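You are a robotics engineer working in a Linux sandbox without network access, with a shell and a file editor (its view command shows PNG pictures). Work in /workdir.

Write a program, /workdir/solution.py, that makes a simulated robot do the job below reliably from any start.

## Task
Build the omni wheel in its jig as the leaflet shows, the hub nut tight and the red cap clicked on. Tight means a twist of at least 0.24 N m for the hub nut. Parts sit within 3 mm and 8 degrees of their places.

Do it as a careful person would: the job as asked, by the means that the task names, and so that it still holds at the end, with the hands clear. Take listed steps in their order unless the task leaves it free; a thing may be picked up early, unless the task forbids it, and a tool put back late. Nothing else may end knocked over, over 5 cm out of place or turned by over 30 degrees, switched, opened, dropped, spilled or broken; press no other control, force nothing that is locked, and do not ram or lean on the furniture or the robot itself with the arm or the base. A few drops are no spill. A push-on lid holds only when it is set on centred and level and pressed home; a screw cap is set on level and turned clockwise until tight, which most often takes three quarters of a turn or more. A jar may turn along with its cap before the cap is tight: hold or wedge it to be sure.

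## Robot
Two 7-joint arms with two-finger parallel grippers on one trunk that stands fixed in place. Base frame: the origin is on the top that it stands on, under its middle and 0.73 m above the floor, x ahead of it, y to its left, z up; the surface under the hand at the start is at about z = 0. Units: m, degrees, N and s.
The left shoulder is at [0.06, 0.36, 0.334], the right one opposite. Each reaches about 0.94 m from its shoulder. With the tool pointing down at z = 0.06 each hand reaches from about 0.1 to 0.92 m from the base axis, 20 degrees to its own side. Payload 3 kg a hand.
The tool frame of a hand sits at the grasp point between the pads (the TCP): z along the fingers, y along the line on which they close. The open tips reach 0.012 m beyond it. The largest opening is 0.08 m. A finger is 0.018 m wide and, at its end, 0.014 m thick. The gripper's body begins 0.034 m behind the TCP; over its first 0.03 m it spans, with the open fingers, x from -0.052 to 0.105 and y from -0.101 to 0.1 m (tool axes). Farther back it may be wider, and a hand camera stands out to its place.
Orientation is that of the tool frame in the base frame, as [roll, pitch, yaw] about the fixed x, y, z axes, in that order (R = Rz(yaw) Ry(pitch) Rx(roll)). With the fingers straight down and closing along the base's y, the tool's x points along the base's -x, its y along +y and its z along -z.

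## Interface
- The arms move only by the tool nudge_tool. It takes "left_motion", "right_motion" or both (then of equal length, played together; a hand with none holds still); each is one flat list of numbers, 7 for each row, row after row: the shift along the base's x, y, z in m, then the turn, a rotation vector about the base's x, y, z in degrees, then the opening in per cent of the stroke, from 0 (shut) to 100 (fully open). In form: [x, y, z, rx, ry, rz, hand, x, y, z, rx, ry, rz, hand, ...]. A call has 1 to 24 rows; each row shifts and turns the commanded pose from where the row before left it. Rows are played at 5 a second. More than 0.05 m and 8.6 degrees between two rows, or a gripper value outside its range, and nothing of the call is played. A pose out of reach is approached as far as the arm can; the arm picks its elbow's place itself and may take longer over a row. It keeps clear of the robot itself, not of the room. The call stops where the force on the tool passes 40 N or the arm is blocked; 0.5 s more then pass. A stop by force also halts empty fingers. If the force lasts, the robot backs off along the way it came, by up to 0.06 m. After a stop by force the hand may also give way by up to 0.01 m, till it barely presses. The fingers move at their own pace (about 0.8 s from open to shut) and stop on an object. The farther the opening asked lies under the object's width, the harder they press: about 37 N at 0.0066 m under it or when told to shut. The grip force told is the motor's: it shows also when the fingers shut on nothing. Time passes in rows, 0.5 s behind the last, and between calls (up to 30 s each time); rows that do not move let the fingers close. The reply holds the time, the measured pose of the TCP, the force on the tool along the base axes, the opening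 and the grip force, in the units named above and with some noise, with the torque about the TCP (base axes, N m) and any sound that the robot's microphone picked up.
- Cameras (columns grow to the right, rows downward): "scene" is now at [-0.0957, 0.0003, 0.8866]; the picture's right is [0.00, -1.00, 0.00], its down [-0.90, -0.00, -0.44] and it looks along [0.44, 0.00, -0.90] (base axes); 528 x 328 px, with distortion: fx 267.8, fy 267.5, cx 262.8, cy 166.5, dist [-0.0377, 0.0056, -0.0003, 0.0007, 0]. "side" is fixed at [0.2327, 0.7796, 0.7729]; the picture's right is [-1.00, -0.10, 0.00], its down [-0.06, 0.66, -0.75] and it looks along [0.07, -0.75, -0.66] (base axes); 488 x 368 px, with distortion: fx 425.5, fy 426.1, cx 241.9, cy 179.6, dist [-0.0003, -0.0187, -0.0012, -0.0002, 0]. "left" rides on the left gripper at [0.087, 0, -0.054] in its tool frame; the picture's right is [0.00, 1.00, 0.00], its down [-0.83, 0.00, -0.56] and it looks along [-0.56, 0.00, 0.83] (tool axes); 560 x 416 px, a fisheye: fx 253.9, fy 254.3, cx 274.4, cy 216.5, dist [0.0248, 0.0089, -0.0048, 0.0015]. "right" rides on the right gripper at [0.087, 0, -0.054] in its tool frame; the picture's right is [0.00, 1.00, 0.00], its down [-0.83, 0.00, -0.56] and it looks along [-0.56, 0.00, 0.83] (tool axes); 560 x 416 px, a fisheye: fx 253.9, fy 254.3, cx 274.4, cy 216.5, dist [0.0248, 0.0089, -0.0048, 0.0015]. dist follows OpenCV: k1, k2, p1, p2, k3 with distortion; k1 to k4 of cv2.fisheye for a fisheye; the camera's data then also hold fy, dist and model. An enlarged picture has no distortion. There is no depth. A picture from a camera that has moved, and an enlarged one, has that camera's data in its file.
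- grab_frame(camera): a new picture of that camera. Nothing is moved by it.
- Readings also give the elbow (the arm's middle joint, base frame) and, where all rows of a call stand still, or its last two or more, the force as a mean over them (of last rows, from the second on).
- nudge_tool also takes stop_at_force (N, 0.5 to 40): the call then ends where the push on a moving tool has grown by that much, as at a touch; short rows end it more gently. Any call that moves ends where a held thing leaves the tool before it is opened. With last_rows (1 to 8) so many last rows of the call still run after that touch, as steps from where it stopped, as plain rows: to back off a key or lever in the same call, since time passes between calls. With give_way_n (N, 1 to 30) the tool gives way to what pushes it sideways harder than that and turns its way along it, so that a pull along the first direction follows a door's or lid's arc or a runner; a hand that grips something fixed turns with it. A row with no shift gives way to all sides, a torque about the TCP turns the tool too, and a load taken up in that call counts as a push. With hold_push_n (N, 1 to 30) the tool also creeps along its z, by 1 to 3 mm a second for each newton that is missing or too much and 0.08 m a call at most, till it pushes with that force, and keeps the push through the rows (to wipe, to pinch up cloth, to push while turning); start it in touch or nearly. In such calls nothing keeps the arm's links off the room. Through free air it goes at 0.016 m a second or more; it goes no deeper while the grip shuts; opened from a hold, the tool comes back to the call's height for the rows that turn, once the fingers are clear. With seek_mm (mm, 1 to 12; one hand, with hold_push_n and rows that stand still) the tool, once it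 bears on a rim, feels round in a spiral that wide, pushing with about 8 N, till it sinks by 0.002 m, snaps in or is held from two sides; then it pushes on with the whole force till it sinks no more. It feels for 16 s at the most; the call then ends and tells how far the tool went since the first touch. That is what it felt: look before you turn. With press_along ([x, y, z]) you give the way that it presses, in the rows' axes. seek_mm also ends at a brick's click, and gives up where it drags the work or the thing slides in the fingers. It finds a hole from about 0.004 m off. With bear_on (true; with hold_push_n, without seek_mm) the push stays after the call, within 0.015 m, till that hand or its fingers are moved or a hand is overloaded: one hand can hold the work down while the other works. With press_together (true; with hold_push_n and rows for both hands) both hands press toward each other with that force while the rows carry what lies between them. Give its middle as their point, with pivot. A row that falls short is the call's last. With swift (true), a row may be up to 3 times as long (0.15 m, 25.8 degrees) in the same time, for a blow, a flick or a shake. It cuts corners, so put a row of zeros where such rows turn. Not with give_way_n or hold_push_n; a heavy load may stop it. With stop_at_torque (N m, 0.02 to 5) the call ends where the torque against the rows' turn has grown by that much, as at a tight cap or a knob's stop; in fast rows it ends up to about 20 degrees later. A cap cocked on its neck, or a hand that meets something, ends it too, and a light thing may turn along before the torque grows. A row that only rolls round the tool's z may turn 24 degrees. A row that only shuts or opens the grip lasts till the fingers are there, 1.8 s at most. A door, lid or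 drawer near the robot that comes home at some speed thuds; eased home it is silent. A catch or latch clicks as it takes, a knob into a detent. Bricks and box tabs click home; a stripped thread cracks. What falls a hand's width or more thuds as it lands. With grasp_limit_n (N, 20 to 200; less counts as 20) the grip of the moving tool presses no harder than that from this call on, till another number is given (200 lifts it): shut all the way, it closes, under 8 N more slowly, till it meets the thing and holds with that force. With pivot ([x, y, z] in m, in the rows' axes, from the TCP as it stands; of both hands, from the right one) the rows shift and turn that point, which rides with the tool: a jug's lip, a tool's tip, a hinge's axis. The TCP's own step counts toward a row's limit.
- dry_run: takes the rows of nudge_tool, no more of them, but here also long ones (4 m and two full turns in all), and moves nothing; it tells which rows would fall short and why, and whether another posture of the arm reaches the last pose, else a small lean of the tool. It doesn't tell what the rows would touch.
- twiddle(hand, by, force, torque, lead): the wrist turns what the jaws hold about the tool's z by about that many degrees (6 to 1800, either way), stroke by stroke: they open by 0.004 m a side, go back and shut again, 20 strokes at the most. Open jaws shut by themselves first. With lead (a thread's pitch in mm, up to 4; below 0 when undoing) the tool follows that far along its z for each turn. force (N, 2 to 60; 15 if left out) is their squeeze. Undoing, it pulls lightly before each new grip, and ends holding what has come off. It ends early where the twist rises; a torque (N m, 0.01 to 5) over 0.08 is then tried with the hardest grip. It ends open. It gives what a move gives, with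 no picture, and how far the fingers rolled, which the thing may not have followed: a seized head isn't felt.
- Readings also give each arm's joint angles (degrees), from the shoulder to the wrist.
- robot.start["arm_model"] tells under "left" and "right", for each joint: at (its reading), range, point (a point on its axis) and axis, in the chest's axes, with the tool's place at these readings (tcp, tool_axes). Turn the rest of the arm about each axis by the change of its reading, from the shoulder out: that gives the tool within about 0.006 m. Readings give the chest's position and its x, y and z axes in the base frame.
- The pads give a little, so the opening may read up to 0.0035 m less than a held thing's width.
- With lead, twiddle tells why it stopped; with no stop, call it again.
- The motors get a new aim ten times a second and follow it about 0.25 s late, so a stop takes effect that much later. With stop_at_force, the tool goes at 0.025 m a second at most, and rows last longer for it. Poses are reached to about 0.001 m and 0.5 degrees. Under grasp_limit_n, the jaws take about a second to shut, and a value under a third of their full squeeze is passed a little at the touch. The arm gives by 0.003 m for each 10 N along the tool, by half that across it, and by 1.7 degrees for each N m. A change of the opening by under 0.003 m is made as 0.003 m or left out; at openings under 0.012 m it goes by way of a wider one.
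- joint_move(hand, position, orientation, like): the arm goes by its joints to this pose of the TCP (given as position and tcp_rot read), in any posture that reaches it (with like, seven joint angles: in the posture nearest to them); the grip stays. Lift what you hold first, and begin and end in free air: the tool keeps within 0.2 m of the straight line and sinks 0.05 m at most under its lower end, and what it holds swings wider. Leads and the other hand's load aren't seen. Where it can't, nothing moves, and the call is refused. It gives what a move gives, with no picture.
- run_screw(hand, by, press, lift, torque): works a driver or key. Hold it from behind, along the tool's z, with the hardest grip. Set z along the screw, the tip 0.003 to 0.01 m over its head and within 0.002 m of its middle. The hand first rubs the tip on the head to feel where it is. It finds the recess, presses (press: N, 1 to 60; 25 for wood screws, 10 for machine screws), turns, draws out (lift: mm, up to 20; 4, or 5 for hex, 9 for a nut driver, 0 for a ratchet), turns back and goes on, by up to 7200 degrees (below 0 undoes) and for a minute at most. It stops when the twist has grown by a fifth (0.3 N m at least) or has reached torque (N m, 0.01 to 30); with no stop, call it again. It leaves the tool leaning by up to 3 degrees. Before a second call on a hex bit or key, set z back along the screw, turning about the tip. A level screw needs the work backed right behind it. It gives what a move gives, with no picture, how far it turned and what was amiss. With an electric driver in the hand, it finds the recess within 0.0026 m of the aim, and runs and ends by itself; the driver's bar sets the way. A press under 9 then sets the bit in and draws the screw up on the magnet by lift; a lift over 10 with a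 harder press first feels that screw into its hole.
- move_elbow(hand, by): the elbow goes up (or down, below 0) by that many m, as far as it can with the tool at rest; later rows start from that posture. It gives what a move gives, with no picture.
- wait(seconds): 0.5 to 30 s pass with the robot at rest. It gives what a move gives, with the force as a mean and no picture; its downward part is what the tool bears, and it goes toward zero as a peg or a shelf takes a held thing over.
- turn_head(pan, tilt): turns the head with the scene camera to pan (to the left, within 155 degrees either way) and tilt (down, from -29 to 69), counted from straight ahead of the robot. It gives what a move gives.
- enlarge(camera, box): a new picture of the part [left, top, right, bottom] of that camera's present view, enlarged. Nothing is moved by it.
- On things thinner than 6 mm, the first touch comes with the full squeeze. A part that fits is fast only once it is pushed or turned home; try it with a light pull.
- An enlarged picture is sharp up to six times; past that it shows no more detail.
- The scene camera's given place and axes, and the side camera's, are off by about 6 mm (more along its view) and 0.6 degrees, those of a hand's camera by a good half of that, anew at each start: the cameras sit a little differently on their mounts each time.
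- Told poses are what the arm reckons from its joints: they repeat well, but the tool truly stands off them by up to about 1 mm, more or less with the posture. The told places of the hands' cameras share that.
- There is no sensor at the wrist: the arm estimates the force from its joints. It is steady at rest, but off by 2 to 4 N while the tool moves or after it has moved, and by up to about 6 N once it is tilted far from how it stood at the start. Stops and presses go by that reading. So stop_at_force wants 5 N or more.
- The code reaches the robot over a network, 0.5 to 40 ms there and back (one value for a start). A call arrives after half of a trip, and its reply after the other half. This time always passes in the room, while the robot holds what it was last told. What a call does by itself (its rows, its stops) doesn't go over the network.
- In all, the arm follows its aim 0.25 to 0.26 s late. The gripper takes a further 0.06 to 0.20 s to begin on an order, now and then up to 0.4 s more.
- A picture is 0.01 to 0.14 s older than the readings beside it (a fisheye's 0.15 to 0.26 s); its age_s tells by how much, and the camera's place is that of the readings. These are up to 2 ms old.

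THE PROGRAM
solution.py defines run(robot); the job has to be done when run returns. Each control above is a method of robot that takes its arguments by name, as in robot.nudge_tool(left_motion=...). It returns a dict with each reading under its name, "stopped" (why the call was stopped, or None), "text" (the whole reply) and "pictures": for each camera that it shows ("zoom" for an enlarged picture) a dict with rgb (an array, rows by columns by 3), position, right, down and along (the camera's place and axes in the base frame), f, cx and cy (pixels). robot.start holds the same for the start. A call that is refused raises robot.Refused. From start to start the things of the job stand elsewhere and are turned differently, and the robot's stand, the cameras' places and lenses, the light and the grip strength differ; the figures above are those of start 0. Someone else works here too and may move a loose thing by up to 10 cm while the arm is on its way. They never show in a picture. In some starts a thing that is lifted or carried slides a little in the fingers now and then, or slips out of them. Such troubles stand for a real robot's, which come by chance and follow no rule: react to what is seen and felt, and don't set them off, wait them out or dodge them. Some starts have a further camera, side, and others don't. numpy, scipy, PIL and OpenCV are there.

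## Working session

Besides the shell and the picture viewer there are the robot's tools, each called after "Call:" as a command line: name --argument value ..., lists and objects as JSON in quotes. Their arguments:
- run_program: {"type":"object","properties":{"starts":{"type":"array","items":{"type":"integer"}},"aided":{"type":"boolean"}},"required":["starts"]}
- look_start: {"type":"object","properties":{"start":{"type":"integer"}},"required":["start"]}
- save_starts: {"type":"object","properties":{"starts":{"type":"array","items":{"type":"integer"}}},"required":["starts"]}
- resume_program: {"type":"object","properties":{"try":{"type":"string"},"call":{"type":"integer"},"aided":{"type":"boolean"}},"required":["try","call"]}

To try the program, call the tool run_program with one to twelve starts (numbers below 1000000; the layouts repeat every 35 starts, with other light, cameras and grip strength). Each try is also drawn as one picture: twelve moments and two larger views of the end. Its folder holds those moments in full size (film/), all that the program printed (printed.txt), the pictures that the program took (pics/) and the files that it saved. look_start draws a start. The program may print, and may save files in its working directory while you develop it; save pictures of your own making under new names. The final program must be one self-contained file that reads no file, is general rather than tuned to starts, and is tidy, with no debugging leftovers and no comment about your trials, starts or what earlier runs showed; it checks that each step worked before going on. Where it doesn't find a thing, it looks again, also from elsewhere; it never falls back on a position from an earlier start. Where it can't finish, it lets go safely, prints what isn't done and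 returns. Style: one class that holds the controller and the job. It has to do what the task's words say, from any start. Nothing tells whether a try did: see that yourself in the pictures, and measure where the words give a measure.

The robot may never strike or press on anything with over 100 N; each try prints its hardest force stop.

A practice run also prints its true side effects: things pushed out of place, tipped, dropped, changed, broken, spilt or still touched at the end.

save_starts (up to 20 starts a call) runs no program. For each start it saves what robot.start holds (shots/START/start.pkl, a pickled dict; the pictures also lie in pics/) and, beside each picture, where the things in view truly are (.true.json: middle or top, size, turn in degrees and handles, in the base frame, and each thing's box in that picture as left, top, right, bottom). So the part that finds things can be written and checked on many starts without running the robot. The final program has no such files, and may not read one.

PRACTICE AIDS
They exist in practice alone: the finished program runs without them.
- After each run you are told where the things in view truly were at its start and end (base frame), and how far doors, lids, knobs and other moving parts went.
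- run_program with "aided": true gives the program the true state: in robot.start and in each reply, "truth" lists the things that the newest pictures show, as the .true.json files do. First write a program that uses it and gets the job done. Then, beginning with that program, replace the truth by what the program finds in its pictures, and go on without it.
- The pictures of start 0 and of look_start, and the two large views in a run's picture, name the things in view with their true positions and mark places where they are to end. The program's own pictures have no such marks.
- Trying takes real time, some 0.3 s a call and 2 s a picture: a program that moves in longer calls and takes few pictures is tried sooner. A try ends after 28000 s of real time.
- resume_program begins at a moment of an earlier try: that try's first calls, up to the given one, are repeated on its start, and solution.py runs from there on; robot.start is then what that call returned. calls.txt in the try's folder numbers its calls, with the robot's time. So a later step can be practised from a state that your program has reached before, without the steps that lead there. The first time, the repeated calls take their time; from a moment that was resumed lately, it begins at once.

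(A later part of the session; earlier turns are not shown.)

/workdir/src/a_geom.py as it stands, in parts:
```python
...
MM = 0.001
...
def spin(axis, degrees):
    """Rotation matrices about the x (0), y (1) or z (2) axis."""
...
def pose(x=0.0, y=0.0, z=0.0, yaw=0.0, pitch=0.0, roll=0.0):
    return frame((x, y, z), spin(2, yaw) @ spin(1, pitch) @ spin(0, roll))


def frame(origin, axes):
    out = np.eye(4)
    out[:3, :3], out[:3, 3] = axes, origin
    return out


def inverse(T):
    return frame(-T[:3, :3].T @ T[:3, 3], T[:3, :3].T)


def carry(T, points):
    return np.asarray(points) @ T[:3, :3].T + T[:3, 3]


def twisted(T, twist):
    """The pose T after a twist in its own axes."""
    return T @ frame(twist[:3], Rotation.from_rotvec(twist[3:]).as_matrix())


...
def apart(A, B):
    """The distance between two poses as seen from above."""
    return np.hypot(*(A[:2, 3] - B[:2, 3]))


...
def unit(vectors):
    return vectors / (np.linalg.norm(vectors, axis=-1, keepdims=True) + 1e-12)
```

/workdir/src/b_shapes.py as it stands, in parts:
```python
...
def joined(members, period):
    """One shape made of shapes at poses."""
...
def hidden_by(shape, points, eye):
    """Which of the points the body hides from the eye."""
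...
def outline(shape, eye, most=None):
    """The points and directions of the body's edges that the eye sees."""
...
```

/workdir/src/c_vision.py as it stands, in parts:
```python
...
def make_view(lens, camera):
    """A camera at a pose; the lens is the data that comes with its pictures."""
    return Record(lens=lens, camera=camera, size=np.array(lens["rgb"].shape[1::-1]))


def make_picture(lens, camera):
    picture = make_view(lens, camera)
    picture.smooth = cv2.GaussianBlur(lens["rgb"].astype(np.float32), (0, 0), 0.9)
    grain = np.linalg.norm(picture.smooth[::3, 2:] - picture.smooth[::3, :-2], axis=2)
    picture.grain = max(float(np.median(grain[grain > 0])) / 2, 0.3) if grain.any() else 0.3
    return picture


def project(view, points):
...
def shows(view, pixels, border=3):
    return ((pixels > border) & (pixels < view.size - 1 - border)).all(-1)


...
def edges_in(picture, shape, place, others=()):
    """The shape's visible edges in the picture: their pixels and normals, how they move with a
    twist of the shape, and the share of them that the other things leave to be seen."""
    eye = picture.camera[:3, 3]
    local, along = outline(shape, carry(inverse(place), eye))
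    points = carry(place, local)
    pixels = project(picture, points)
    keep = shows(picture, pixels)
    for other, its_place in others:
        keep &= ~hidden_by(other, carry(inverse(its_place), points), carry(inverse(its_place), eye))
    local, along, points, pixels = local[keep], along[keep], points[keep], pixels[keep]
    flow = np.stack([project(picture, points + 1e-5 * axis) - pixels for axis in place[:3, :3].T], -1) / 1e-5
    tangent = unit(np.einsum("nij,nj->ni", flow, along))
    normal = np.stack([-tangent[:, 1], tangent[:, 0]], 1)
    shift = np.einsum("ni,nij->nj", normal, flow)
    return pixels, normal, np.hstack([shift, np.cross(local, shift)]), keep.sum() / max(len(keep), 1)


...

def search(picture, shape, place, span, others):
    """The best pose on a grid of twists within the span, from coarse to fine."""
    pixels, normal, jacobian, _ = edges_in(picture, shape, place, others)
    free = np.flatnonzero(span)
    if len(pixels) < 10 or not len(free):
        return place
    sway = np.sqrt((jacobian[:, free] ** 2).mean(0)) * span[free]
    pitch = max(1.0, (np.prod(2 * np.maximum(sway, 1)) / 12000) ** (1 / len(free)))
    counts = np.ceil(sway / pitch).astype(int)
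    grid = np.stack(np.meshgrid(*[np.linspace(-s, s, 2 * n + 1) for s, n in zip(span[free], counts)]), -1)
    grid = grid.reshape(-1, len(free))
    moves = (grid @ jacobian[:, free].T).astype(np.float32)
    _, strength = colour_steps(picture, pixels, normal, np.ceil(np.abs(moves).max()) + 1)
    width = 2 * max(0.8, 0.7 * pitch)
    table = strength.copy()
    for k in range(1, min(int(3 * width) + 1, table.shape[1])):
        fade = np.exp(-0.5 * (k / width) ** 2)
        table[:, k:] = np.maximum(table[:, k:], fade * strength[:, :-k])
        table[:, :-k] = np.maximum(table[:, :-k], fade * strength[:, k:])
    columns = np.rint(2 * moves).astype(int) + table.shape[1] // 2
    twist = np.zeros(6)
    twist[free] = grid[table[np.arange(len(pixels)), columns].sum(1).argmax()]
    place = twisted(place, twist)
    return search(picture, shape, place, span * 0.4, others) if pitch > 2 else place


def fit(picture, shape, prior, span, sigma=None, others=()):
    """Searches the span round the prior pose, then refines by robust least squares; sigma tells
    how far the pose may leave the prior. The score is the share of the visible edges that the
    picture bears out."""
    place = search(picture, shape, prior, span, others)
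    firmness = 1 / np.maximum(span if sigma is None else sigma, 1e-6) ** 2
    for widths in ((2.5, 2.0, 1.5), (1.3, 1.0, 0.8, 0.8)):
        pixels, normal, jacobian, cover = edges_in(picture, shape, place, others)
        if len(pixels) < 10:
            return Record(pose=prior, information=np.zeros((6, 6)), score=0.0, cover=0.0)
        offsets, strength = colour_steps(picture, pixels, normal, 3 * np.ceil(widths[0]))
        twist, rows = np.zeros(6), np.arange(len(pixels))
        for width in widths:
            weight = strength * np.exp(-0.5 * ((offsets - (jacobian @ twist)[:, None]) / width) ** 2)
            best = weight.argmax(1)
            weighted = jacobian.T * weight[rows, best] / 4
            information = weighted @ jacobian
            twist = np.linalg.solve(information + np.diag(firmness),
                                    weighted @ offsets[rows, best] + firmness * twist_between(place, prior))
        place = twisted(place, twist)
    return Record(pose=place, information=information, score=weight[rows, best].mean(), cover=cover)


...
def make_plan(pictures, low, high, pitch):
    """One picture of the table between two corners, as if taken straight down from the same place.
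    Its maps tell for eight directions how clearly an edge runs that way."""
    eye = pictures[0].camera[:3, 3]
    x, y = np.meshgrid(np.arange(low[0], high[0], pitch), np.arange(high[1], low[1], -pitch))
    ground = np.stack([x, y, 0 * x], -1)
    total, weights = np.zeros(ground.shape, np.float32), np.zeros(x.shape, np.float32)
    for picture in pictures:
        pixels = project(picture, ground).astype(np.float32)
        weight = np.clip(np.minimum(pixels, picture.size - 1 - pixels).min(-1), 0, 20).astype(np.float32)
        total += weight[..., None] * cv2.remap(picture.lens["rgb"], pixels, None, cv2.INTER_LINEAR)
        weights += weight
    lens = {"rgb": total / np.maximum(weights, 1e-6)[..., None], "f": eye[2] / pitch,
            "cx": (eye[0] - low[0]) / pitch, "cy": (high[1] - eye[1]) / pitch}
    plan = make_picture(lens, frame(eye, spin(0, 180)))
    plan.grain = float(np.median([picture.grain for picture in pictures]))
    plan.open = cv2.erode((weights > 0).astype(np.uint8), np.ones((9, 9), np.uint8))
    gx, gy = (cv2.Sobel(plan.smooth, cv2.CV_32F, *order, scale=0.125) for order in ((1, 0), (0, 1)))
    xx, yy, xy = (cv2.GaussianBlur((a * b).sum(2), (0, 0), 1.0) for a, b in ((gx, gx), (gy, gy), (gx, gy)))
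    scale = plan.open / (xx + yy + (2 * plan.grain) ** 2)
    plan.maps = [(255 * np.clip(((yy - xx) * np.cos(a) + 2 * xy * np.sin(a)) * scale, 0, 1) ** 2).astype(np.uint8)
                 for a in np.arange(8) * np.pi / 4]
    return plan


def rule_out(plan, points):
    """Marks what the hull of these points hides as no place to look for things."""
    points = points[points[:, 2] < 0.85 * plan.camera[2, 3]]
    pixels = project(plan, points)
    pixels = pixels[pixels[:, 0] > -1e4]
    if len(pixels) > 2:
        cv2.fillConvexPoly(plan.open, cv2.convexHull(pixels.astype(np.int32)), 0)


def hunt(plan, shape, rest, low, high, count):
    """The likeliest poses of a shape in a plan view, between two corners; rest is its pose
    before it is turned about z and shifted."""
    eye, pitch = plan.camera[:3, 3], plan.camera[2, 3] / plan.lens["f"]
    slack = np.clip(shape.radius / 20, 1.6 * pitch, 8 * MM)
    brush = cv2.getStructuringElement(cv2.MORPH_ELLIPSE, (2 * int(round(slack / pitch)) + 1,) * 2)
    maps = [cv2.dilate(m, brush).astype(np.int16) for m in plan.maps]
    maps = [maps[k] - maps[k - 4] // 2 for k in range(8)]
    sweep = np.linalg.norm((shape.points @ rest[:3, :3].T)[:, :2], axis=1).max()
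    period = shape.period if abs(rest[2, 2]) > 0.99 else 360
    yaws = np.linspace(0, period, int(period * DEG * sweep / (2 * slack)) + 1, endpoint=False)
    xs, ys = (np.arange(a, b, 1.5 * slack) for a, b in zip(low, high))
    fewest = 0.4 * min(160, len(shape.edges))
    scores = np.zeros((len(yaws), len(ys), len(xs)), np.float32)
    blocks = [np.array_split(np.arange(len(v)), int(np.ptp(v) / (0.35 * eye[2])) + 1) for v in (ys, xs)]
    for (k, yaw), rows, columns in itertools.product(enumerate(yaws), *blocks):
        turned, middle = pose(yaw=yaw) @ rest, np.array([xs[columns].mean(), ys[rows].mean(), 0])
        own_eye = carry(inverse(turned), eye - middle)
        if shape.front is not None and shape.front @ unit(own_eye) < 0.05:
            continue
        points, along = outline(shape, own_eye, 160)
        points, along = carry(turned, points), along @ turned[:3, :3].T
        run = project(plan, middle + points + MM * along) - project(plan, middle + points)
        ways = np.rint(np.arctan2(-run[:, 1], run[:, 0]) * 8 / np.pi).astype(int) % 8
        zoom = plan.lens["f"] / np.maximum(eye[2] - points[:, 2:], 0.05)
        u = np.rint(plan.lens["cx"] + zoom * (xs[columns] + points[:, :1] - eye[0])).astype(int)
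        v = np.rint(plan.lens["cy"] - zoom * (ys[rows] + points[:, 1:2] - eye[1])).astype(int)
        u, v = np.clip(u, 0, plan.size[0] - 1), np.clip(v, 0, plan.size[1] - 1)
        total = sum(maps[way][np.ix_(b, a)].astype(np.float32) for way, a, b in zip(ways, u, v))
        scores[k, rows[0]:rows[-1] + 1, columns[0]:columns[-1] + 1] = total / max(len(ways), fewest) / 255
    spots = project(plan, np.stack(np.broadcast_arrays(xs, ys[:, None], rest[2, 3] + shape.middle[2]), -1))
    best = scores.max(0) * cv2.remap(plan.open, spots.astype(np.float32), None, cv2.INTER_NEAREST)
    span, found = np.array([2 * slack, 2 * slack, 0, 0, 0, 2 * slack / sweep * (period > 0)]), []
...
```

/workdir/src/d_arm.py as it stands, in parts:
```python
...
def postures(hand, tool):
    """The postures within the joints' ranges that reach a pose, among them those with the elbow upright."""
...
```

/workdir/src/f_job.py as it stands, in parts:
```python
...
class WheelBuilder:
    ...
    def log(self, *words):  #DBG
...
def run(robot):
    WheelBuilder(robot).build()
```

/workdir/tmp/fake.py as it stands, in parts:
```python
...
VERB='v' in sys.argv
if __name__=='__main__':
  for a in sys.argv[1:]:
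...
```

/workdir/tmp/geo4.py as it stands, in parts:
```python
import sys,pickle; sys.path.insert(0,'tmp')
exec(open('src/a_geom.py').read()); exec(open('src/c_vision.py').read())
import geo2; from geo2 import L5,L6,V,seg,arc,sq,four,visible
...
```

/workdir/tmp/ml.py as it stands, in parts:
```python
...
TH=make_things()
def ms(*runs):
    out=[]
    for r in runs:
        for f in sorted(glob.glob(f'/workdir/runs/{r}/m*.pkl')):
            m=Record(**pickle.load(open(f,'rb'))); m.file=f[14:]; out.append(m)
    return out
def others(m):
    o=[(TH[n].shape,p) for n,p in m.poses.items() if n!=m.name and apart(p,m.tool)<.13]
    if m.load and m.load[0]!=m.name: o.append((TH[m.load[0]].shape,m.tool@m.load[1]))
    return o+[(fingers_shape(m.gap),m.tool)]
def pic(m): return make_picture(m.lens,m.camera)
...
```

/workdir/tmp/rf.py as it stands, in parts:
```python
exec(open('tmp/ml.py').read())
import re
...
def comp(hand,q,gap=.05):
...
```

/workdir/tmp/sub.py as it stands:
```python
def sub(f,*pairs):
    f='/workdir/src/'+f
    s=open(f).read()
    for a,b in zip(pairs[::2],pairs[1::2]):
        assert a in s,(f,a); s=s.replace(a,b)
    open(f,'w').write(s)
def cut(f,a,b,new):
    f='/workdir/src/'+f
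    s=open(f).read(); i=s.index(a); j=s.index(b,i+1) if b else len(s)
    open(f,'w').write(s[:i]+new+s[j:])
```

```bash
cd /workdir && cat >> tmp/rf.py <<'E'
print()
seen=[]
for f in sorted(glob.glob('runs/01[6-9]*/log.txt')):
    cur=None
    for l in open(f):
        m=re.search(r'pick (.*?) (left|right) \((.*?)\) \[(.*?)\]',l)
        if m: cur=m
        if 'dry run' in l and cur: tag='DRY '
        elif '   gap' in l and cur: tag='good'
        else: continue
        h=cur.group(2); v=np.array(cur.group(3).replace('|','').split(),float); q=np.array(cur.group(4).split(),float)
        T=frame(v[:3]*MM,Rotation.from_euler('xyz',v[3:],degrees=True).as_matrix())
        ps=postures(h,T); q2=ps[np.abs(ps-q).sum(1).argmin()]
        gap={'rol':.048,'hub':.046,'nut':.054,'cap':.046}.get(cur.group(1)[:3],.06)
        s=comp(h,q2,gap)
        if float(s.split('hand-trunk')[1].split()[0])<25 or float(s.split('far-trunk')[1].split()[0])<20 or tag=='DRY ': print(tag,f[9:-8],h,cur.group(1),s)
        cur=None
E
python3 tmp/rf.py | awk 'f{print} /^$/{f=1}'; ls dev old
```

```text
good start26 right blue carrier tcp [185  52  22] hand-trunk   23 (24 z 78) far-trunk   36 (3 z229) hand-upper  342 wrist-upper  205 other  172
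good start26 left roller 5 tcp [ 180 -225   35] hand-trunk    8 ( 9 z113) far-trunk   29 (6 z167) hand-upper  470 wrist-upper  295 other   43
good start12 right roller 8 tcp [122 108  35] hand-trunk   37 ( 8 z 89) far-trunk    4 (3 z242) hand-upper  368 wrist-upper  234 other   94
good start12 right roller 5 tcp [152 -46  35] hand-trunk    6 (17 z113) far-trunk   45 (6 z167) hand-upper  259 wrist-upper  116 other  246
good start12 right roller 7 tcp [131  56  37] hand-trunk    8 ( 8 z 88) far-trunk   10 (3 z258) hand-upper  341 wrist-upper  245 other   70
good start12 left roller 6 tcp [142   5  37] hand-trunk    4 ( 0 z 68) far-trunk   58 (4 z173) hand-upper  330 wrist-upper  287 other   89
good start34 left roller 6 tcp [ 171 -226   35] hand-trunk   14 (18 z 90) far-trunk   22 (6 z167) hand-upper  481 wrist-upper  294 other   35
good start34 left roller 1 tcp [ 221 -303   38] hand-trunk   14 ( 0 z 88) far-trunk   51 (6 z162) hand-upper  524 wrist-upper  310 other   68
good start6 left hub tcp [ 112 -232   70] hand-trunk   -1 (18 z136) far-trunk   38 (3 z247) hand-upper  454 wrist-upper  269 other   54
good start6 right nut tcp [ 187 -350   28] hand-trunk    7 (24 z138) far-trunk   86 (6 z102) hand-upper  159 wrist-upper  135 other  497
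good start1 right blue carrier tcp [149 101  15] hand-trunk   53 (19 z 87) far-trunk   12 (3 z222) hand-upper  409 wrist-upper  234 other  116
good start1 right yellow carrier tcp [210 318  15] hand-trunk   -1 (20 z 70) far-trunk    3 (6 z147) hand-upper  516 wrist-upper  334 other   54
good start1 left nut tcp [  92 -193   16] hand-trunk   30 (20 z 82) far-trunk    8 (3 z204) hand-upper  435 wrist-upper  258 other   99
good start11 right blue carrier tcp [118 113  15] hand-trunk   17 (25 z 71) far-trunk    5 (3 z222) hand-upper  373 wrist-upper  240 other   96
good start11 left nut tcp [ 146 -198   14] hand-trunk   24 (18 z 69) far-trunk   29 (6 z146) hand-upper  456 wrist-upper  284 other   42
good start15 right yellow carrier tcp [209 255  15] hand-trunk   22 (20 z 70) far-trunk   28 (6 z147) hand-upper  498 wrist-upper  311 other   65
good start15 left roller 6 tcp [ 251 -252   35] hand-trunk   13 ( 0 z 89) far-trunk   67 (6 z167) hand-upper  489 wrist-upper  312 other   59
good start15 left roller 5 tcp [ 271 -299   35] hand-trunk   15 ( 0 z 89) far-trunk   61 (3 z242) hand-upper  501 wrist-upper  330 other   56
good start19 left roller 6 tcp [ 211 -268   37] hand-trunk   13 ( 0 z 88) far-trunk   54 (6 z161) hand-upper  506 wrist-upper  293 other   92
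good start19 left roller 5 tcp [ 205 -319   28] hand-trunk   11 (20 z 93) far-trunk   41 (6 z152) hand-upper  498 wrist-upper  339 other   47
good start19 left roller 5 tcp [180 -60  27] hand-trunk   17 (25 z 83) far-trunk   35 (3 z234) hand-upper  346 wrist-upper  209 other  161
good start22 right nut tcp [ 110 -485   28] hand-trunk   21 (25 z138) far-trunk  100 (6 z102) hand-upper  160 wrist-upper  135 other  686
good start22 left cap tcp [ 229 -408   16] hand-trunk   21 (25 z102) far-trunk   23 (3 z231) hand-upper  523 wrist-upper  351 other   62
good start24 right blue carrier tcp [159  65  15] hand-trunk   28 (26 z 91) far-trunk   16 (3 z222) hand-upper  350 wrist-upper  211 other  152
good start3 left hub tcp [ 299 -465   70] hand-trunk   61 ( 9 z144) far-trunk   17 (3 z237) hand-upper  542 wrist-upper  350 other   57
good start3 right yellow carrier tcp [162 226  15] hand-trunk    8 (20 z 70) far-trunk   14 (6 z147) hand-upper  487 wrist-upper  296 other   37
good start3 left roller 6 tcp [ 253 -333   37] hand-trunk    8 ( 8 z 75) far-trunk   78 (6 z130) hand-upper  525 wrist-upper  315 other  164
good start3 right roller 5 tcp [ 250 -385   36] hand-trunk    7 ( 0 z 60) far-trunk   72 (1 z209) hand-upper  176 wrist-upper  127 other  653
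good start3 left nut tcp [ 148 -238   16] hand-trunk   12 (18 z 82) far-trunk   41 (6 z140) hand-upper  477 wrist-upper  283 other   95
good start30 right blue carrier tcp [ 60 141  15] hand-trunk    7 ( 8 z 69) far-trunk   14 (3 z222) hand-upper  372 wrist-upper  247 other   61
good start30 left roller 6 tcp [ 210 -218   35] hand-trunk   22 ( 9 z113) far-trunk   54 (6 z167) hand-upper  470 wrist-upper  295 other   70
good start30 left roller 5 tcp [ 216 -269   38] hand-trunk    5 ( 8 z 83) far-trunk   47 (3 z170) hand-upper  518 wrist-upper  286 other  119
good start34 right blue carrier tcp [115 144  15] hand-trunk   17 ( 8 z 69) far-trunk    9 (3 z222) hand-upper  411 wrist-upper  256 other   68
good start34 left roller 6 tcp [ 172 -226   35] hand-trunk   13 (19 z107) far-trunk   22 (6 z167) hand-upper  481 wrist-upper  295 other   35
good start34 left roller 1 tcp [ 221 -303   38] hand-trunk   14 ( 0 z 88) far-trunk   51 (6 z162) hand-upper  524 wrist-upper  310 other   68
DRY  start4 left hub tcp [ 127 -249   70] hand-trunk  -10 (18 z136) far-trunk   33 (6 z194) hand-upper  471 wrist-upper  278 other   50
good start4 left hub tcp [ 131 -245   65] hand-trunk   10 (37 z 63) far-trunk   37 (3 z217) hand-upper  457 wrist-upper  265 other  104
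good start4 left roller 7 tcp [ 267 -356   34] hand-trunk    6 ( 0 z 88) far-trunk   39 (3 z241) hand-upper  514 wrist-upper  346 other   52
good start4 right yellow carrier tcp [213 258  15] hand-trunk   24 (17 z 93) far-trunk   30 (6 z147) hand-upper  504 wrist-upper  312 other   66
DRY  start4 left roller 5 tcp [ 242 -457   37] hand-trunk    2 ( 9 z110) far-trunk    4 (3 z212) hand-upper  552 wrist-upper  351 other   59
good start4 right roller 5 tcp [ 242 -456   38] hand-trunk   19 ( 0 z 89) far-trunk   75 (6 z162) hand-upper  166 wrist-upper  125 other  663
good start4 left roller 6 tcp [ 254 -405   38] hand-trunk    1 ( 8 z 76) far-trunk   30 (3 z236) hand-upper  552 wrist-upper  338 other   55
good start4 left nut tcp [ 157 -156   14] hand-trunk   18 ( 0 z 68) far-trunk   47 (3 z221) hand-upper  441 wrist-upper  267 other   77
good start6 left hub tcp [ 112 -231   70] hand-trunk   -1 (18 z136) far-trunk   36 (3 z245) hand-upper  453 wrist-upper  269 other   54
good start6 right nut tcp [ 188 -350   28] hand-trunk    7 (24 z138) far-trunk   86 (6 z102) hand-upper  159 wrist-upper  135 other  497
good start8 left hub tcp [140 -54  68] hand-trunk   19 ( 1 z122) far-trunk   24 (3 z275) hand-upper  294 wrist-upper  184 other  144
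good start8 right yellow carrier tcp [ 86 149  16] hand-trunk   17 ( 9 z 90) far-trunk   27 (3 z233) hand-upper  374 wrist-upper  243 other  112
good start8 left roller 5 tcp [ 215 -320   37] hand-trunk   17 ( 8 z 75) far-trunk   75 (3 z234) hand-upper  520 wrist-upper  307 other   67
good start8 right yellow cover tcp [270 317  23] hand-trunk   22 (17 z101) far-trunk   53 (3 z230) hand-upper  511 wrist-upper  336 other   60
dev:
e1.py
e2.py
e3.py
e4.py
e5.py
e6.py
kin.py
lib.py

old:
src1
```

```bash
cd /workdir && cat > tmp/slides.py <<'E'
import re,sys,glob
for f in sys.argv[1:]:
    prev='';out=[]
    for l in open(f+'/log.txt'):
        if prev.startswith('fit') and ' see ' in l:
            m=re.search(r'see (.*?) \(.*off \[(.*?)\] score (\S+)',l); v=[float(x) for x in m.group(2).split()]
            if max(abs(x) for x in v[:3])>1.6 or max(abs(x) for x in v[3:])>2.5: out.append('%s %s %s %s'%(l.split()[0],m.group(1),v,m.group(3)))
        if 'LOST' in l: out.append(l.strip())
        w=l.split(None,1)[1] if len(l.split())>1 else ''
        if w.startswith('fit') or w.startswith('see'): prev=w
    print(f[5:],*out,sep='\n     ')
E
python3 tmp/slides.py runs/018* runs/019*; for s in 11 15; do grep -A14 "fit yellow cover" runs/019_start$s/log.txt | grep -v stopped| cut -c1-170; done; awk '$1>95 && $1<126' runs/019_start34/log.txt | grep -v stopped| cut -c1-170
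```

```text
018_start12
018_start24
018_start34
     86.6 LOST hub (449.3 68.4 127.9 | 180.0 -0.1 -174.5)
     304.5 roller 3 [0.2, 0.2, -2.6, 0.1, 0.0, 0.5] 0.88
018_start6
     565.4 nut [-3.2, -0.1, 2.1, 0.1, 0.8, 0.0] 0.34
019_start1
     330.6 yellow carrier [1.8, -0.1, -3.1, -0.1, 0.5, -0.0] 0.90
     362.7 roller 7 [-0.6, -0.2, -3.2, 0.1, -0.0, -0.2] 0.84
     457.1 roller 5 [0.4, -0.5, -2.9, 0.2, -0.0, 0.3] 0.89
019_start11
019_start15
019_start19
019_start22
     378.5 yellow carrier [0.0, -0.5, -2.0, 0.0, 0.1, -0.1] 0.89
     451.1 roller 7 [0.8, 0.2, -3.4, 0.2, -0.0, 0.1] 0.88
     547.7 yellow cover [1.7, -1.0, -0.2, 0.1, -0.2, 0.4] 0.84
019_start24
019_start3
019_start30
     120.0 blue carrier [0.8, -0.4, -4.0, 0.0, 0.3, -0.7] 0.85
019_start34
     356.7 LOST yellow carrier (244.9 354.2 75.5 | -179.8 -0.1 33.9)
019_start4
019_start6
     96.2 hub [2.1, 0.5, -2.4, 0.3, 0.5, 0.1] 0.71
019_start8
     90.0 hub [-1.7, -0.4, 1.2, -0.2, 0.5, -0.5] 0.68
     493.3 roller 5 [-0.3, -0.3, -2.6, 0.1, 0.0, -0.2] 0.81
 532.3 fit yellow cover left (328.6 199.2 93.2 | 179.8 -0.2 136.0) [30.9 -23.2 0 171 -0.4 32.4 -12.7] 3.25
 536.8    see yellow cover (328.7 199.8 145.5 | 0.3 0.5 -43.7) off [-0.1 0.6 -0.3 0.2 0.4 0.1] score 0.79 cover 0.73
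 536.8    see hub (329.4 200.6 8.2 | 0.1 -0.2 91.3) off [0.9 -0.8 0 0 0 0.3] score 0.54 cover 0.42
 543.3    peck 0 height 5.62 err [0.5 -0.7] [-0.6 -0.3 1.7]
 544.3    see yellow cover (330.0 199.6 75.3 | -0.1 0.6 -43.8) off [0 0.1 -0.1 -0.1 0.4 -0] score 0.74 cover 0.71
 547.1    peck 1 height 5.98 err [0.1 -0.4] [-0.7 0.1 0.5]
 548.1    see yellow cover (330.0 199.8 75.3 | 0.3 0.5 -43.7) off [0.4 0.2 -0.4 0.1 0.1 0.1] score 0.75 cover 0.71
 551.1    peck 2 height 5.73 err [0.1 -0.1] [-1 -0.1 -0.2]
 552.2    see yellow cover (329.3 200.2 75.3 | 0.4 0.6 -43.6) off [-0.2 -0.2 -0.1 0.1 0.2 0.1] score 0.75 cover 0.71
 555.3    peck 3 height 4.03 err [0.1 -0.7] [0 0.1 0.2]
 556.3    see yellow cover (329.7 199.1 73.8 | 0.2 -0.0 -44.0) off [0.4 -0.2 0 -0.3 -0.3 -0.2] score 0.73 cover 0.71
 515.2 fit yellow cover left (330.7 -1.3 93.6 | -179.8 0.1 134.7) [53 -0.1 0.1 146.5 0.3 33.5 7.6] 0.27
 518.9      other posture left [53 -0.1 0.1 146.5 0.3 33.5 7.6] [40.4 -0.1 12.6 146.6 0.3 33.4 7.6]
 520.0    see yellow cover (331.3 -1.8 145.8 | -0.3 -0.5 -45.1) off [0.5 -1 0.5 -0.1 -0.3 -0] score 0.85 cover 0.73
 520.0    see hub (329.7 -0.1 8.5 | 0.2 -0.0 179.6) off [1 -1.5 -0 0 0 -0.1] score 0.53 cover 0.43
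 526.6    peck 0 height 5.24 err [0.6 -0.1] [-1 0.1 1.9]
 527.7    see yellow cover (330.4 0.2 75.3 | -0.0 -0.2 -45.6) off [-0.1 0.1 0 -0 -0 -0] score 0.83 cover 0.73
 530.6    peck 1 height 5.23 err [0.8 -0.2] [-1 0 1.8]
 531.6    see yellow cover (330.4 0.0 75.3 | 0.0 -0.2 -45.6) off [-0.1 -0 0 0.1 -0 0] score 0.84 cover 0.72
 534.5    peck 2 height 4.91 err [0.6 0.1] [-1.3 -0.2 1.4]
 535.5    see yellow cover (330.4 0.5 75.2 | -0.0 -0.2 -45.7) off [-0.2 0.2 0.2 -0 -0 -0.1] score 0.84 cover 0.73
 538.5    peck 3 height 5.03 err [0.7 -0.2] [-0.5 0.2 1.3]
  99.0    peck 0 height 7.17 err [0 0.5] [-1.9 -0.4 0.4]
 100.0    see hub (330.2 0.6 14.9 | 0.0 -0.0 0.0) off [0 -0.1 -0.3 -0 0 -0.1] score 0.81 cover 1.00
 102.9    peck 1 height 6.99 err [-0.2 0.6] [-0.7 -1 0.1]
 103.9    see hub (330.2 0.5 14.9 | -0.0 -0.1 0.0) off [0.1 -0.3 -0.2 -0.1 -0 -0] score 0.81 cover 0.99
 107.0    peck 2 height 7.01 err [-0.1 0.5] [-1.9 0.1 -1.5]
 108.0    see hub (330.2 0.5 14.8 | -0.0 -0.1 0.0) off [0.1 -0.2 -0.2 -0 0 -0] score 0.81 cover 0.99
 111.2    peck 3 height 7.71 err [0.6 -0.3] [-1.2 -1.2 -0.4]
 112.2    see hub (330.8 -0.4 15.6 | -0.1 0.1 0.1) off [0 -0.3 -0.2 -0.1 0 -0] score 0.82 cover 0.93
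 115.4    peck 4 height 7.38 err [0.3 1] [-0.8 0 -0.2]
 116.5    see hub (330.5 0.8 15.5 | -0.1 0.0 0.1) off [0 -0.3 0 -0 0.1 -0] score 0.81 cover 0.93
 120.1    peck 5 height 0.05 err [-0.1 0.3] [-0.2 -0.9 -0.5]
 123.5    see hub (329.8 0.4 8.0 | 0.2 0.4 -0.0) off [-0.4 0.2 -0.1 0.2 0.3 -0.1] score 0.71 cover 0.93
 124.7 dump 1
 124.7 STEP blue carrier
 124.7 pick blue carrier right (115.1 143.8 15.0 | 180.0 -0.0 -176.1) [80 20.7 3.4 135.6 -3 23.7 82] 1.56
 124.7      via right (330.1 0.2 160.0 | -179.6 0.2 179.7)
```

```bash
cd /workdir && nproc && cat > tmp/s2.py <<'E'
exec(open('tmp/ml.py').read())
from multiprocessing import Pool
import inspect
src=open('src/c_vision.py').read()
a=src.index('def search'); b=src.index('def fit(')
base=src[a:b]
variants={'old':base,'rec12':base.replace('if pitch > 2 else','if pitch > 2 or sway.max() > 12 else'),
 'rec.55':base.replace('if pitch > 2 else','if pitch > 2 or sway.max() > 12 else').replace('span * 0.4','span * 0.55')}
M=[m for m in ms('019*') if m.span[0]>0.011 and m.span[0]<0.013 and m.name!='rack' and not m.load]
def job(i):
    m=M[i]; t=TH[m.name]; p=pic(m); o=others(m); ra=np.r_[np.ones(5),t.shape.period>0]
    cv2.setNumThreads(1)
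    exec(variants['rec12'],globals())
    ref=fit(p,t.shape,m.pose,m.span*.4*ra,m.sigma*ra,o)
    if ref.score<.5: return None
    rng=np.random.default_rng(i); res={}
    offs=[rng.uniform(-1,1,6)*m.span*ra*.95 for _ in range(4)]
    for k,v in variants.items():
        exec(v,globals()); t0=time.time()
        r=[fit(p,t.shape,twisted(ref.pose,d),m.span*ra,m.sigma*ra,o) for d in offs]
        res[k]=(np.mean([apart(s.pose,ref.pose)<.001 and s.score>ref.score-.1 for s in r]),(time.time()-t0)/4)
    return m.name.split()[-1] if 'roller' not in m.name else 'roller',res
if __name__=='__main__':
    with Pool(8) as P: R=[r for r in P.map(job,range(len(M))) if r]
    for n in sorted({r[0] for r in R}):
        print(n,sum(r[0]==n for r in R),{k:np.round(np.mean([r[1][k] for r in R if r[0]==n],0),2).tolist() for k in variants})
E
OMP_NUM_THREADS=1 OPENBLAS_NUM_THREADS=1 python3 tmp/s2.py
```

```text
2
cap 14 {'old': [0.41, 0.11], 'rec12': [0.89, 0.16], 'rec.55': [0.91, 0.2]}
carrier 26 {'old': [1.0, 0.41], 'rec12': [1.0, 0.51], 'rec.55': [1.0, 0.65]}
cover 22 {'old': [0.99, 0.39], 'rec12': [1.0, 0.49], 'rec.55': [1.0, 0.63]}
hub 14 {'old': [0.59, 0.31], 'rec12': [0.95, 0.41], 'rec.55': [0.98, 0.53]}
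nut 13 {'old': [0.62, 0.17], 'rec12': [0.98, 0.24], 'rec.55': [0.98, 0.29]}
roller 1 {'old': [1.0, 0.18], 'rec12': [1.0, 0.21], 'rec.55': [1.0, 0.27]}
```

```bash
cd /workdir && cp -r src old/src2 && cat > tmp/new2d.py <<'E'
def edges2(picture, shape, place, others=()):
    eye = picture.camera[:3, 3]
    local, along = outline(shape, carry(inverse(place), eye))
    points = carry(place, local)
    pixels = project(picture, points)
    keep = shows(picture, pixels)
    for other, its_place in others:
        keep &= ~hidden_by(other, carry(inverse(its_place), points), carry(inverse(its_place), eye))
    local, along, points, pixels = local[keep], along[keep], points[keep], pixels[keep]
    flow = np.stack([project(picture, points + 1e-5 * axis) - pixels for axis in place[:3, :3].T], -1) / 1e-5
    tangent = unit(np.einsum("nij,nj->ni", flow, along))
    return pixels, tangent, np.concatenate([flow, np.cross(local[:, None], flow)], 2)

def edge_maps(picture):
    gx, gy = (cv2.Sobel(picture.smooth, cv2.CV_32F, *order, scale=0.125) for order in ((1, 0), (0, 1)))
    xx, yy, xy = (cv2.GaussianBlur((a * b).sum(2), (0, 0), 1.0) for a, b in ((gx, gx), (gy, gy), (gx, gy)))
    scale = 1 / (xx + yy + (GR * picture.grain) ** 2)
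    return [(255 * np.clip(((yy - xx) * np.cos(a) + 2 * xy * np.sin(a)) * scale, 0, 1) ** 2).astype(np.uint8)
                 for a in np.arange(8) * np.pi / 4]

def coarse(picture, shape, place, span, others):
    pixels, tangent, motion = edges2(picture, shape, place, others)
    free = np.flatnonzero(span)
    if len(pixels) < 10 or not len(free):
        return place, 0
    sway = np.sqrt((motion[..., free] ** 2).sum(1).mean(0)) * span[free]
    pitch = max(3.0, (np.prod(2 * np.maximum(sway, 3)) / 12000) ** (1 / len(free)))
    counts = np.ceil(sway / pitch).astype(int)
    grid = np.stack(np.meshgrid(*[np.linspace(-s, s, 2 * n + 1) for s, n in zip(span[free], counts)]), -1).reshape(-1, len(free))
    if not hasattr(picture, 'maps'): picture.maps = edge_maps(picture)
    brush = cv2.getStructuringElement(cv2.MORPH_ELLIPSE, (2 * int(pitch / 2) + 1,) * 2)
    maps = np.array([cv2.GaussianBlur(cv2.dilate(m, brush), (0,0), pitch/2) for m in picture.maps])
    ways = np.rint(np.arctan2(-tangent[:, 1], tangent[:, 0]) * 8 / np.pi).astype(int) % 8
    u, v = (np.clip(np.rint(pixels[:, k] + grid @ motion[:, k, free].T), 0, picture.size[k] - 1).astype(int) for k in (0, 1))
    twist = np.zeros(6)
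    twist[free] = grid[maps[ways, v, u].sum(1).argmax()]
    return twisted(place, twist), pitch

def search(picture, shape, place, span, others):
    place, pitch = coarse(picture, shape, place, span, others)
    if MODE == 0:
        return search(picture, shape, place, span * 0.4, others) if pitch > 3 or span[:3].max()>.004 else place
    return search1(picture, shape, place, span * 0.35, others)
E
python3 - <<'E'
s=open('/workdir/tmp/s2.py').read()
s=s.replace("M=[m for m in","n2=open('tmp/new2d.py').read(); s1=base.replace('search(','search1(')\nvariants={'rec12':variants['rec12'],'2d':'MODE=0;GR=2\\n'+n2,'2d+1':'MODE=1;GR=2\\n'+s1+n2,'2d+1g':'MODE=1;GR=5\\n'+s1+n2}\nM=[m for m in").replace('Pool(8)','Pool(2)')
open('/workdir/tmp/s2.py','w').write(s)
E
OMP_NUM_THREADS=1 OPENBLAS_NUM_THREADS=1 python3 tmp/s2.py
```

```text
cap 14 {'rec12': [0.89, 0.04], '2d': [1.0, 0.04], '2d+1': [1.0, 0.02], '2d+1g': [1.0, 0.02]}
carrier 26 {'rec12': [1.0, 0.13], '2d': [1.0, 0.09], '2d+1': [1.0, 0.09], '2d+1g': [1.0, 0.09]}
cover 22 {'rec12': [1.0, 0.13], '2d': [1.0, 0.1], '2d+1': [1.0, 0.09], '2d+1g': [1.0, 0.09]}
hub 14 {'rec12': [0.95, 0.1], '2d': [1.0, 0.08], '2d+1': [1.0, 0.06], '2d+1g': [1.0, 0.06]}
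nut 13 {'rec12': [0.98, 0.06], '2d': [1.0, 0.04], '2d+1': [1.0, 0.03], '2d+1g': [1.0, 0.03]}
roller 1 {'rec12': [1.0, 0.07], '2d': [1.0, 0.12], '2d+1': [1.0, 0.05], '2d+1g': [1.0, 0.04]}
```

```bash
cd /workdir && cat tmp/sub.py && python3 - <<'E'
exec(open('tmp/sub.py').read())
f='src/c_vision.py'
sub(f,'''def make_picture(lens, camera):
    picture = make_view(lens, camera)
    picture.smooth = cv2.GaussianBlur(lens["rgb"].astype(np.float32), (0, 0), 0.9)
    grain = np.linalg.norm(picture.smooth[::3, 2:] - picture.smooth[::3, :-2], axis=2)
    picture.grain = max(float(np.median(grain[grain > 0])) / 2, 0.3) if grain.any() else 0.3
    return picture
''','''def make_picture(lens, camera, grain=None):
    """A view with its picture. Its maps tell for eight directions how clearly an edge runs that way."""
    picture = make_view(lens, camera)
    picture.smooth = cv2.GaussianBlur(lens["rgb"].astype(np.float32), (0, 0), 0.9)
    steps = np.linalg.norm(picture.smooth[::3, 2:] - picture.smooth[::3, :-2], axis=2)
    picture.grain = grain or max(float(np.median(np.append(steps[steps > 0], 0))) / 2, 0.3)
    gx, gy = (cv2.Sobel(picture.smooth, cv2.CV_32F, *order, scale=0.125) for order in ((1, 0), (0, 1)))
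    xx, yy, xy = (cv2.GaussianBlur((a * b).sum(2), (0, 0), 1.0) for a, b in ((gx, gx), (gy, gy), (gx, gy)))
    scale = 1 / (xx + yy + (2 * picture.grain) ** 2)
    picture.maps = [(255 * np.clip(((yy - xx) * np.cos(a) + 2 * xy * np.sin(a)) * scale, 0, 1) ** 2).astype(np.uint8)
                    for a in np.arange(8) * np.pi / 4]
    return picture


def widened(maps, radius):
    brush = cv2.getStructuringElement(cv2.MORPH_ELLIPSE, (2 * int(radius) + 1,) * 2)
    return [cv2.dilate(one, brush) for one in maps]


def map_for(runs):
    """The edge map that each direction in a picture belongs to."""
    return np.rint(np.arctan2(-runs[:, 1], runs[:, 0]) * 8 / np.pi).astype(int) % 8
''',
'''    """The shape's visible edges in the picture: their pixels and normals, how they move with a
    twist of the shape, and the share of them that the other things leave to be seen."""''',
'''    """The shape's visible edges in the picture: their pixels and directions, how they move with a
    twist of the shape, and the share of them that the other things leave to be seen."""''',
'''    normal = np.stack([-tangent[:, 1], tangent[:, 0]], 1)
    shift = np.einsum("ni,nij->nj", normal, flow)
    return pixels, normal, np.hstack([shift, np.cross(local, shift)]), keep.sum() / max(len(keep), 1)
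''','''    motion = np.concatenate([flow, np.cross(local[:, None], flow)], 2)
    return pixels, tangent, motion, keep.sum() / max(len(keep), 1)
''',
'''        pixels, normal, jacobian, cover = edges_in(picture, shape, place, others)
        if len(pixels) < 10:
            return Record(pose=prior, information=np.zeros((6, 6)), score=0.0, cover=0.0)
''','''        pixels, tangent, motion, cover = edges_in(picture, shape, place, others)
        if len(pixels) < 10:
            return Record(pose=prior, information=np.zeros((6, 6)), score=0.0, cover=0.0)
        normal = np.stack([-tangent[:, 1], tangent[:, 0]], 1)
        jacobian = np.einsum("ni,nij->nj", normal, motion)
''',
'''    """One picture of the table between two corners, as if taken straight down from the same place.
    Its maps tell for eight directions how clearly an edge runs that way."""''',
'''    """One picture of the table between two corners, as if taken straight down from the same place."""''',
'''    brush = cv2.getStructuringElement(cv2.MORPH_ELLIPSE, (2 * int(round(slack / pitch)) + 1,) * 2)
    maps = [cv2.dilate(m, brush).astype(np.int16) for m in plan.maps]
    maps = [maps[k] - maps[k - 4] // 2 for k in range(8)]
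''','''    maps = np.array(widened(plan.maps, round(slack / pitch)), np.int16)
    maps -= np.roll(maps, 4, axis=0) // 2
''',
'''        run = project(plan, middle + points + MM * along) - project(plan, middle + points)
        ways = np.rint(np.arctan2(-run[:, 1], run[:, 0]) * 8 / np.pi).astype(int) % 8
''','''        ways = map_for(project(plan, middle + points + MM * along) - project(plan, middle + points))
''')
cut(f,'def search(','def fit(','''def search(picture, shape, place, span, others):
    """The best pose on a grid of twists within the span, from coarse to fine."""
    pixels, tangent, motion, _ = edges_in(picture, shape, place, others)
    free = np.flatnonzero(span)
    if len(pixels) < 10 or not len(free):
        return place
    sway = np.sqrt((motion[..., free] ** 2).sum(1).mean(0)) * span[free]
    pitch = max(2.0, (np.prod(2 * np.maximum(sway, 2)) / 12000) ** (1 / len(free)))
    counts = np.ceil(sway / pitch).astype(int)
    grid = np.stack(np.meshgrid(*[np.linspace(-s, s, 2 * n + 1) for s, n in zip(span[free], counts)]), -1)
    grid = grid.reshape(-1, len(free))
    u, v = (np.clip(np.rint(pixels[:, k] + grid @ motion[:, k, free].T), 0, picture.size[k] - 1).astype(int)
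            for k in (0, 1))
    window = np.s_[v.min():v.max() + 1, u.min():u.max() + 1]
    maps = np.array([cv2.GaussianBlur(one, (0, 0), pitch / 2)
                     for one in widened([one[window] for one in picture.maps], pitch / 2)])
    twist = np.zeros(6)
    twist[free] = grid[maps[map_for(tangent), v - v.min(), u - u.min()].sum(1).argmax()]
    place = twisted(place, twist)
    return search(picture, shape, place, span * 0.4, others) if sway.max() > 15 else place


''')
cut(f,'    plan = make_picture(lens, frame(eye, spin(0, 180)))','def rule_out','''    plan = make_picture(lens, frame(eye, spin(0, 180)), float(np.median([picture.grain for picture in pictures])))
    plan.open = cv2.erode((weights > 0).astype(np.uint8), np.ones((9, 9), np.uint8))
    plan.maps = [one * plan.open for one in plan.maps]
    return plan


''')
E
cat > tmp/s3.py <<'E'
exec(open('tmp/ml.py').read())
from multiprocessing import Pool
M=ms(*sys.argv[1:])
def shape_of(m):
    t=TH[m.name]
    return t.shape if m.name!='rack' else joined([(t.shape,pose())]+[(TH[n].shape,TH[n].slot) for n in m.slots],180)
def job(i):
    cv2.setNumThreads(1)
    m=M[i]; t=TH[m.name]; p=pic(m); o=others(m); ra=np.r_[np.ones(5),t.shape.period>0]
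    s=[fit(p,shape_of(m),m.prior,sh*m.span*ra,m.sigma*ra,o) for sh in (.3,1)]
    return [(x.score,np.linalg.norm(x.pose[:3,3]-m.pose[:3,3])/MM) for x in s]
if __name__=='__main__':
    with Pool(2) as P: R=P.map(job,range(len(M)))
    n=0
    for m,r in zip(M,R):
        b=max(r)
        if abs(b[0]-m.score)>.06 or b[1]>.8 or r[1][0]<b[0]-.05: print(m.file,m.name,'held' if m.load else '','old %.2f'%m.score,np.round(r,2).ravel())
    print(len(M))
E
OMP_NUM_THREADS=1 OPENBLAS_NUM_THREADS=1 python3 tmp/s3.py '019*' '018*'
```

```text
def sub(f,*pairs):
    f='/workdir/src/'+f
    s=open(f).read()
    for a,b in zip(pairs[::2],pairs[1::2]):
        assert a in s,(f,a); s=s.replace(a,b)
    open(f,'w').write(s)
def cut(f,a,b,new):
    f='/workdir/src/'+f
    s=open(f).read(); i=s.index(a); j=s.index(b,i+1) if b else len(s)
    open(f,'w').write(s[:i]+new+s[j:])
019_start1/m025.pkl roller 4  old 0.69 [0.69 0.   0.55 3.  ]
019_start1/m040.pkl roller 2  old 0.76 [0.77 0.   0.51 1.46]
019_start11/m037.pkl roller 2  old 0.70 [0.7  0.   0.57 0.09]
019_start15/m011.pkl hub held old 0.77 [0.77 0.   0.68 0.75]
019_start15/m017.pkl hub held old 0.66 [0.66 0.   0.54 0.5 ]
019_start19/m064.pkl roller 1  old 0.71 [0.71 0.   0.57 0.97]
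019_start19/m076.pkl roller 5  old 0.61 [0.61 0.   0.44 1.33]
019_start19/m098.pkl cap held old 0.67 [0.64 0.02 0.59 1.51]
019_start22/m044.pkl roller 3 held old 0.74 [0.48 0.27 0.44 3.35]
019_start3/m003.pkl jig  old 0.83 [0.83 0.   0.74 1.67]
019_start3/m011.pkl hub held old 0.77 [0.77 0.   0.71 0.66]
019_start3/m039.pkl roller 7  old 0.69 [0.69 0.   0.61 1.25]
019_start3/m088.pkl hub held old 0.53 [0.53 0.   0.47 0.55]
019_start3/m094.pkl cap  old 0.26 [0.26 0.   0.2  3.72]
019_start3/m095.pkl cap  old 0.27 [0.27 0.   0.18 3.92]
019_start30/m032.pkl roller 3 held old 0.90 [0.83 0.02 0.83 0.02]
019_start30/m048.pkl roller 2 held old 0.52 [0.45 0.1  0.   2.72]
019_start30/m081.pkl roller 1 held old 0.91 [0.9  0.   0.82 0.01]
019_start34/m041.pkl roller 3 held old 0.66 [ 0.53  2.88  0.57 11.93]
019_start34/m075.pkl roller 1  old 0.68 [0.68 0.   0.5  1.6 ]
019_start4/m002.pkl jig  old 0.81 [0.81 0.   0.74 0.89]
019_start6/m011.pkl hub held old 0.71 [0.78 1.88 0.74 0.03]
019_start6/m017.pkl hub held old 0.63 [0.63 0.   0.53 0.26]
019_start6/m042.pkl roller 2  old 0.66 [0.66 0.   0.6  0.11]
019_start8/m031.pkl roller 8  old 0.68 [0.68 0.   0.55 0.76]
019_start8/m059.pkl roller 2 held old 0.79 [0.88 0.03 0.88 0.03]
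018_start12/m013.pkl hub  old 0.60 [0.69 1.85 0.6  0.  ]
018_start12/m032.pkl roller 3  old 0.59 [0.68 0.34 0.59 0.  ]
018_start34/m069.pkl roller 6  old 0.68 [0.76 2.63 0.68 0.  ]
018_start34/m072.pkl roller 1  old 0.59 [0.67 0.84 0.59 0.  ]
018_start6/m008.pkl jig  old 0.77 [0.8  1.03 0.77 0.  ]
018_start6/m013.pkl hub  old 0.73 [0.74 3.5  0.73 0.  ]
018_start6/m040.pkl roller 2 held old 0.86 [0.8  0.01 0.8  0.01]
018_start6/m071.pkl rack  old 0.76 [0.76 1.01 0.76 0.  ]
018_start6/m089.pkl hub held old 0.48 [0.49 0.9  0.48 0.  ]
1394Traceback (most recent call last):
  File "<stdin>", line 3, in <module>
  File "<string>", line 3, in sub
FileNotFoundError: [Errno 2] No such file or directory: '/workdir/src/src/c_vision.py'
```

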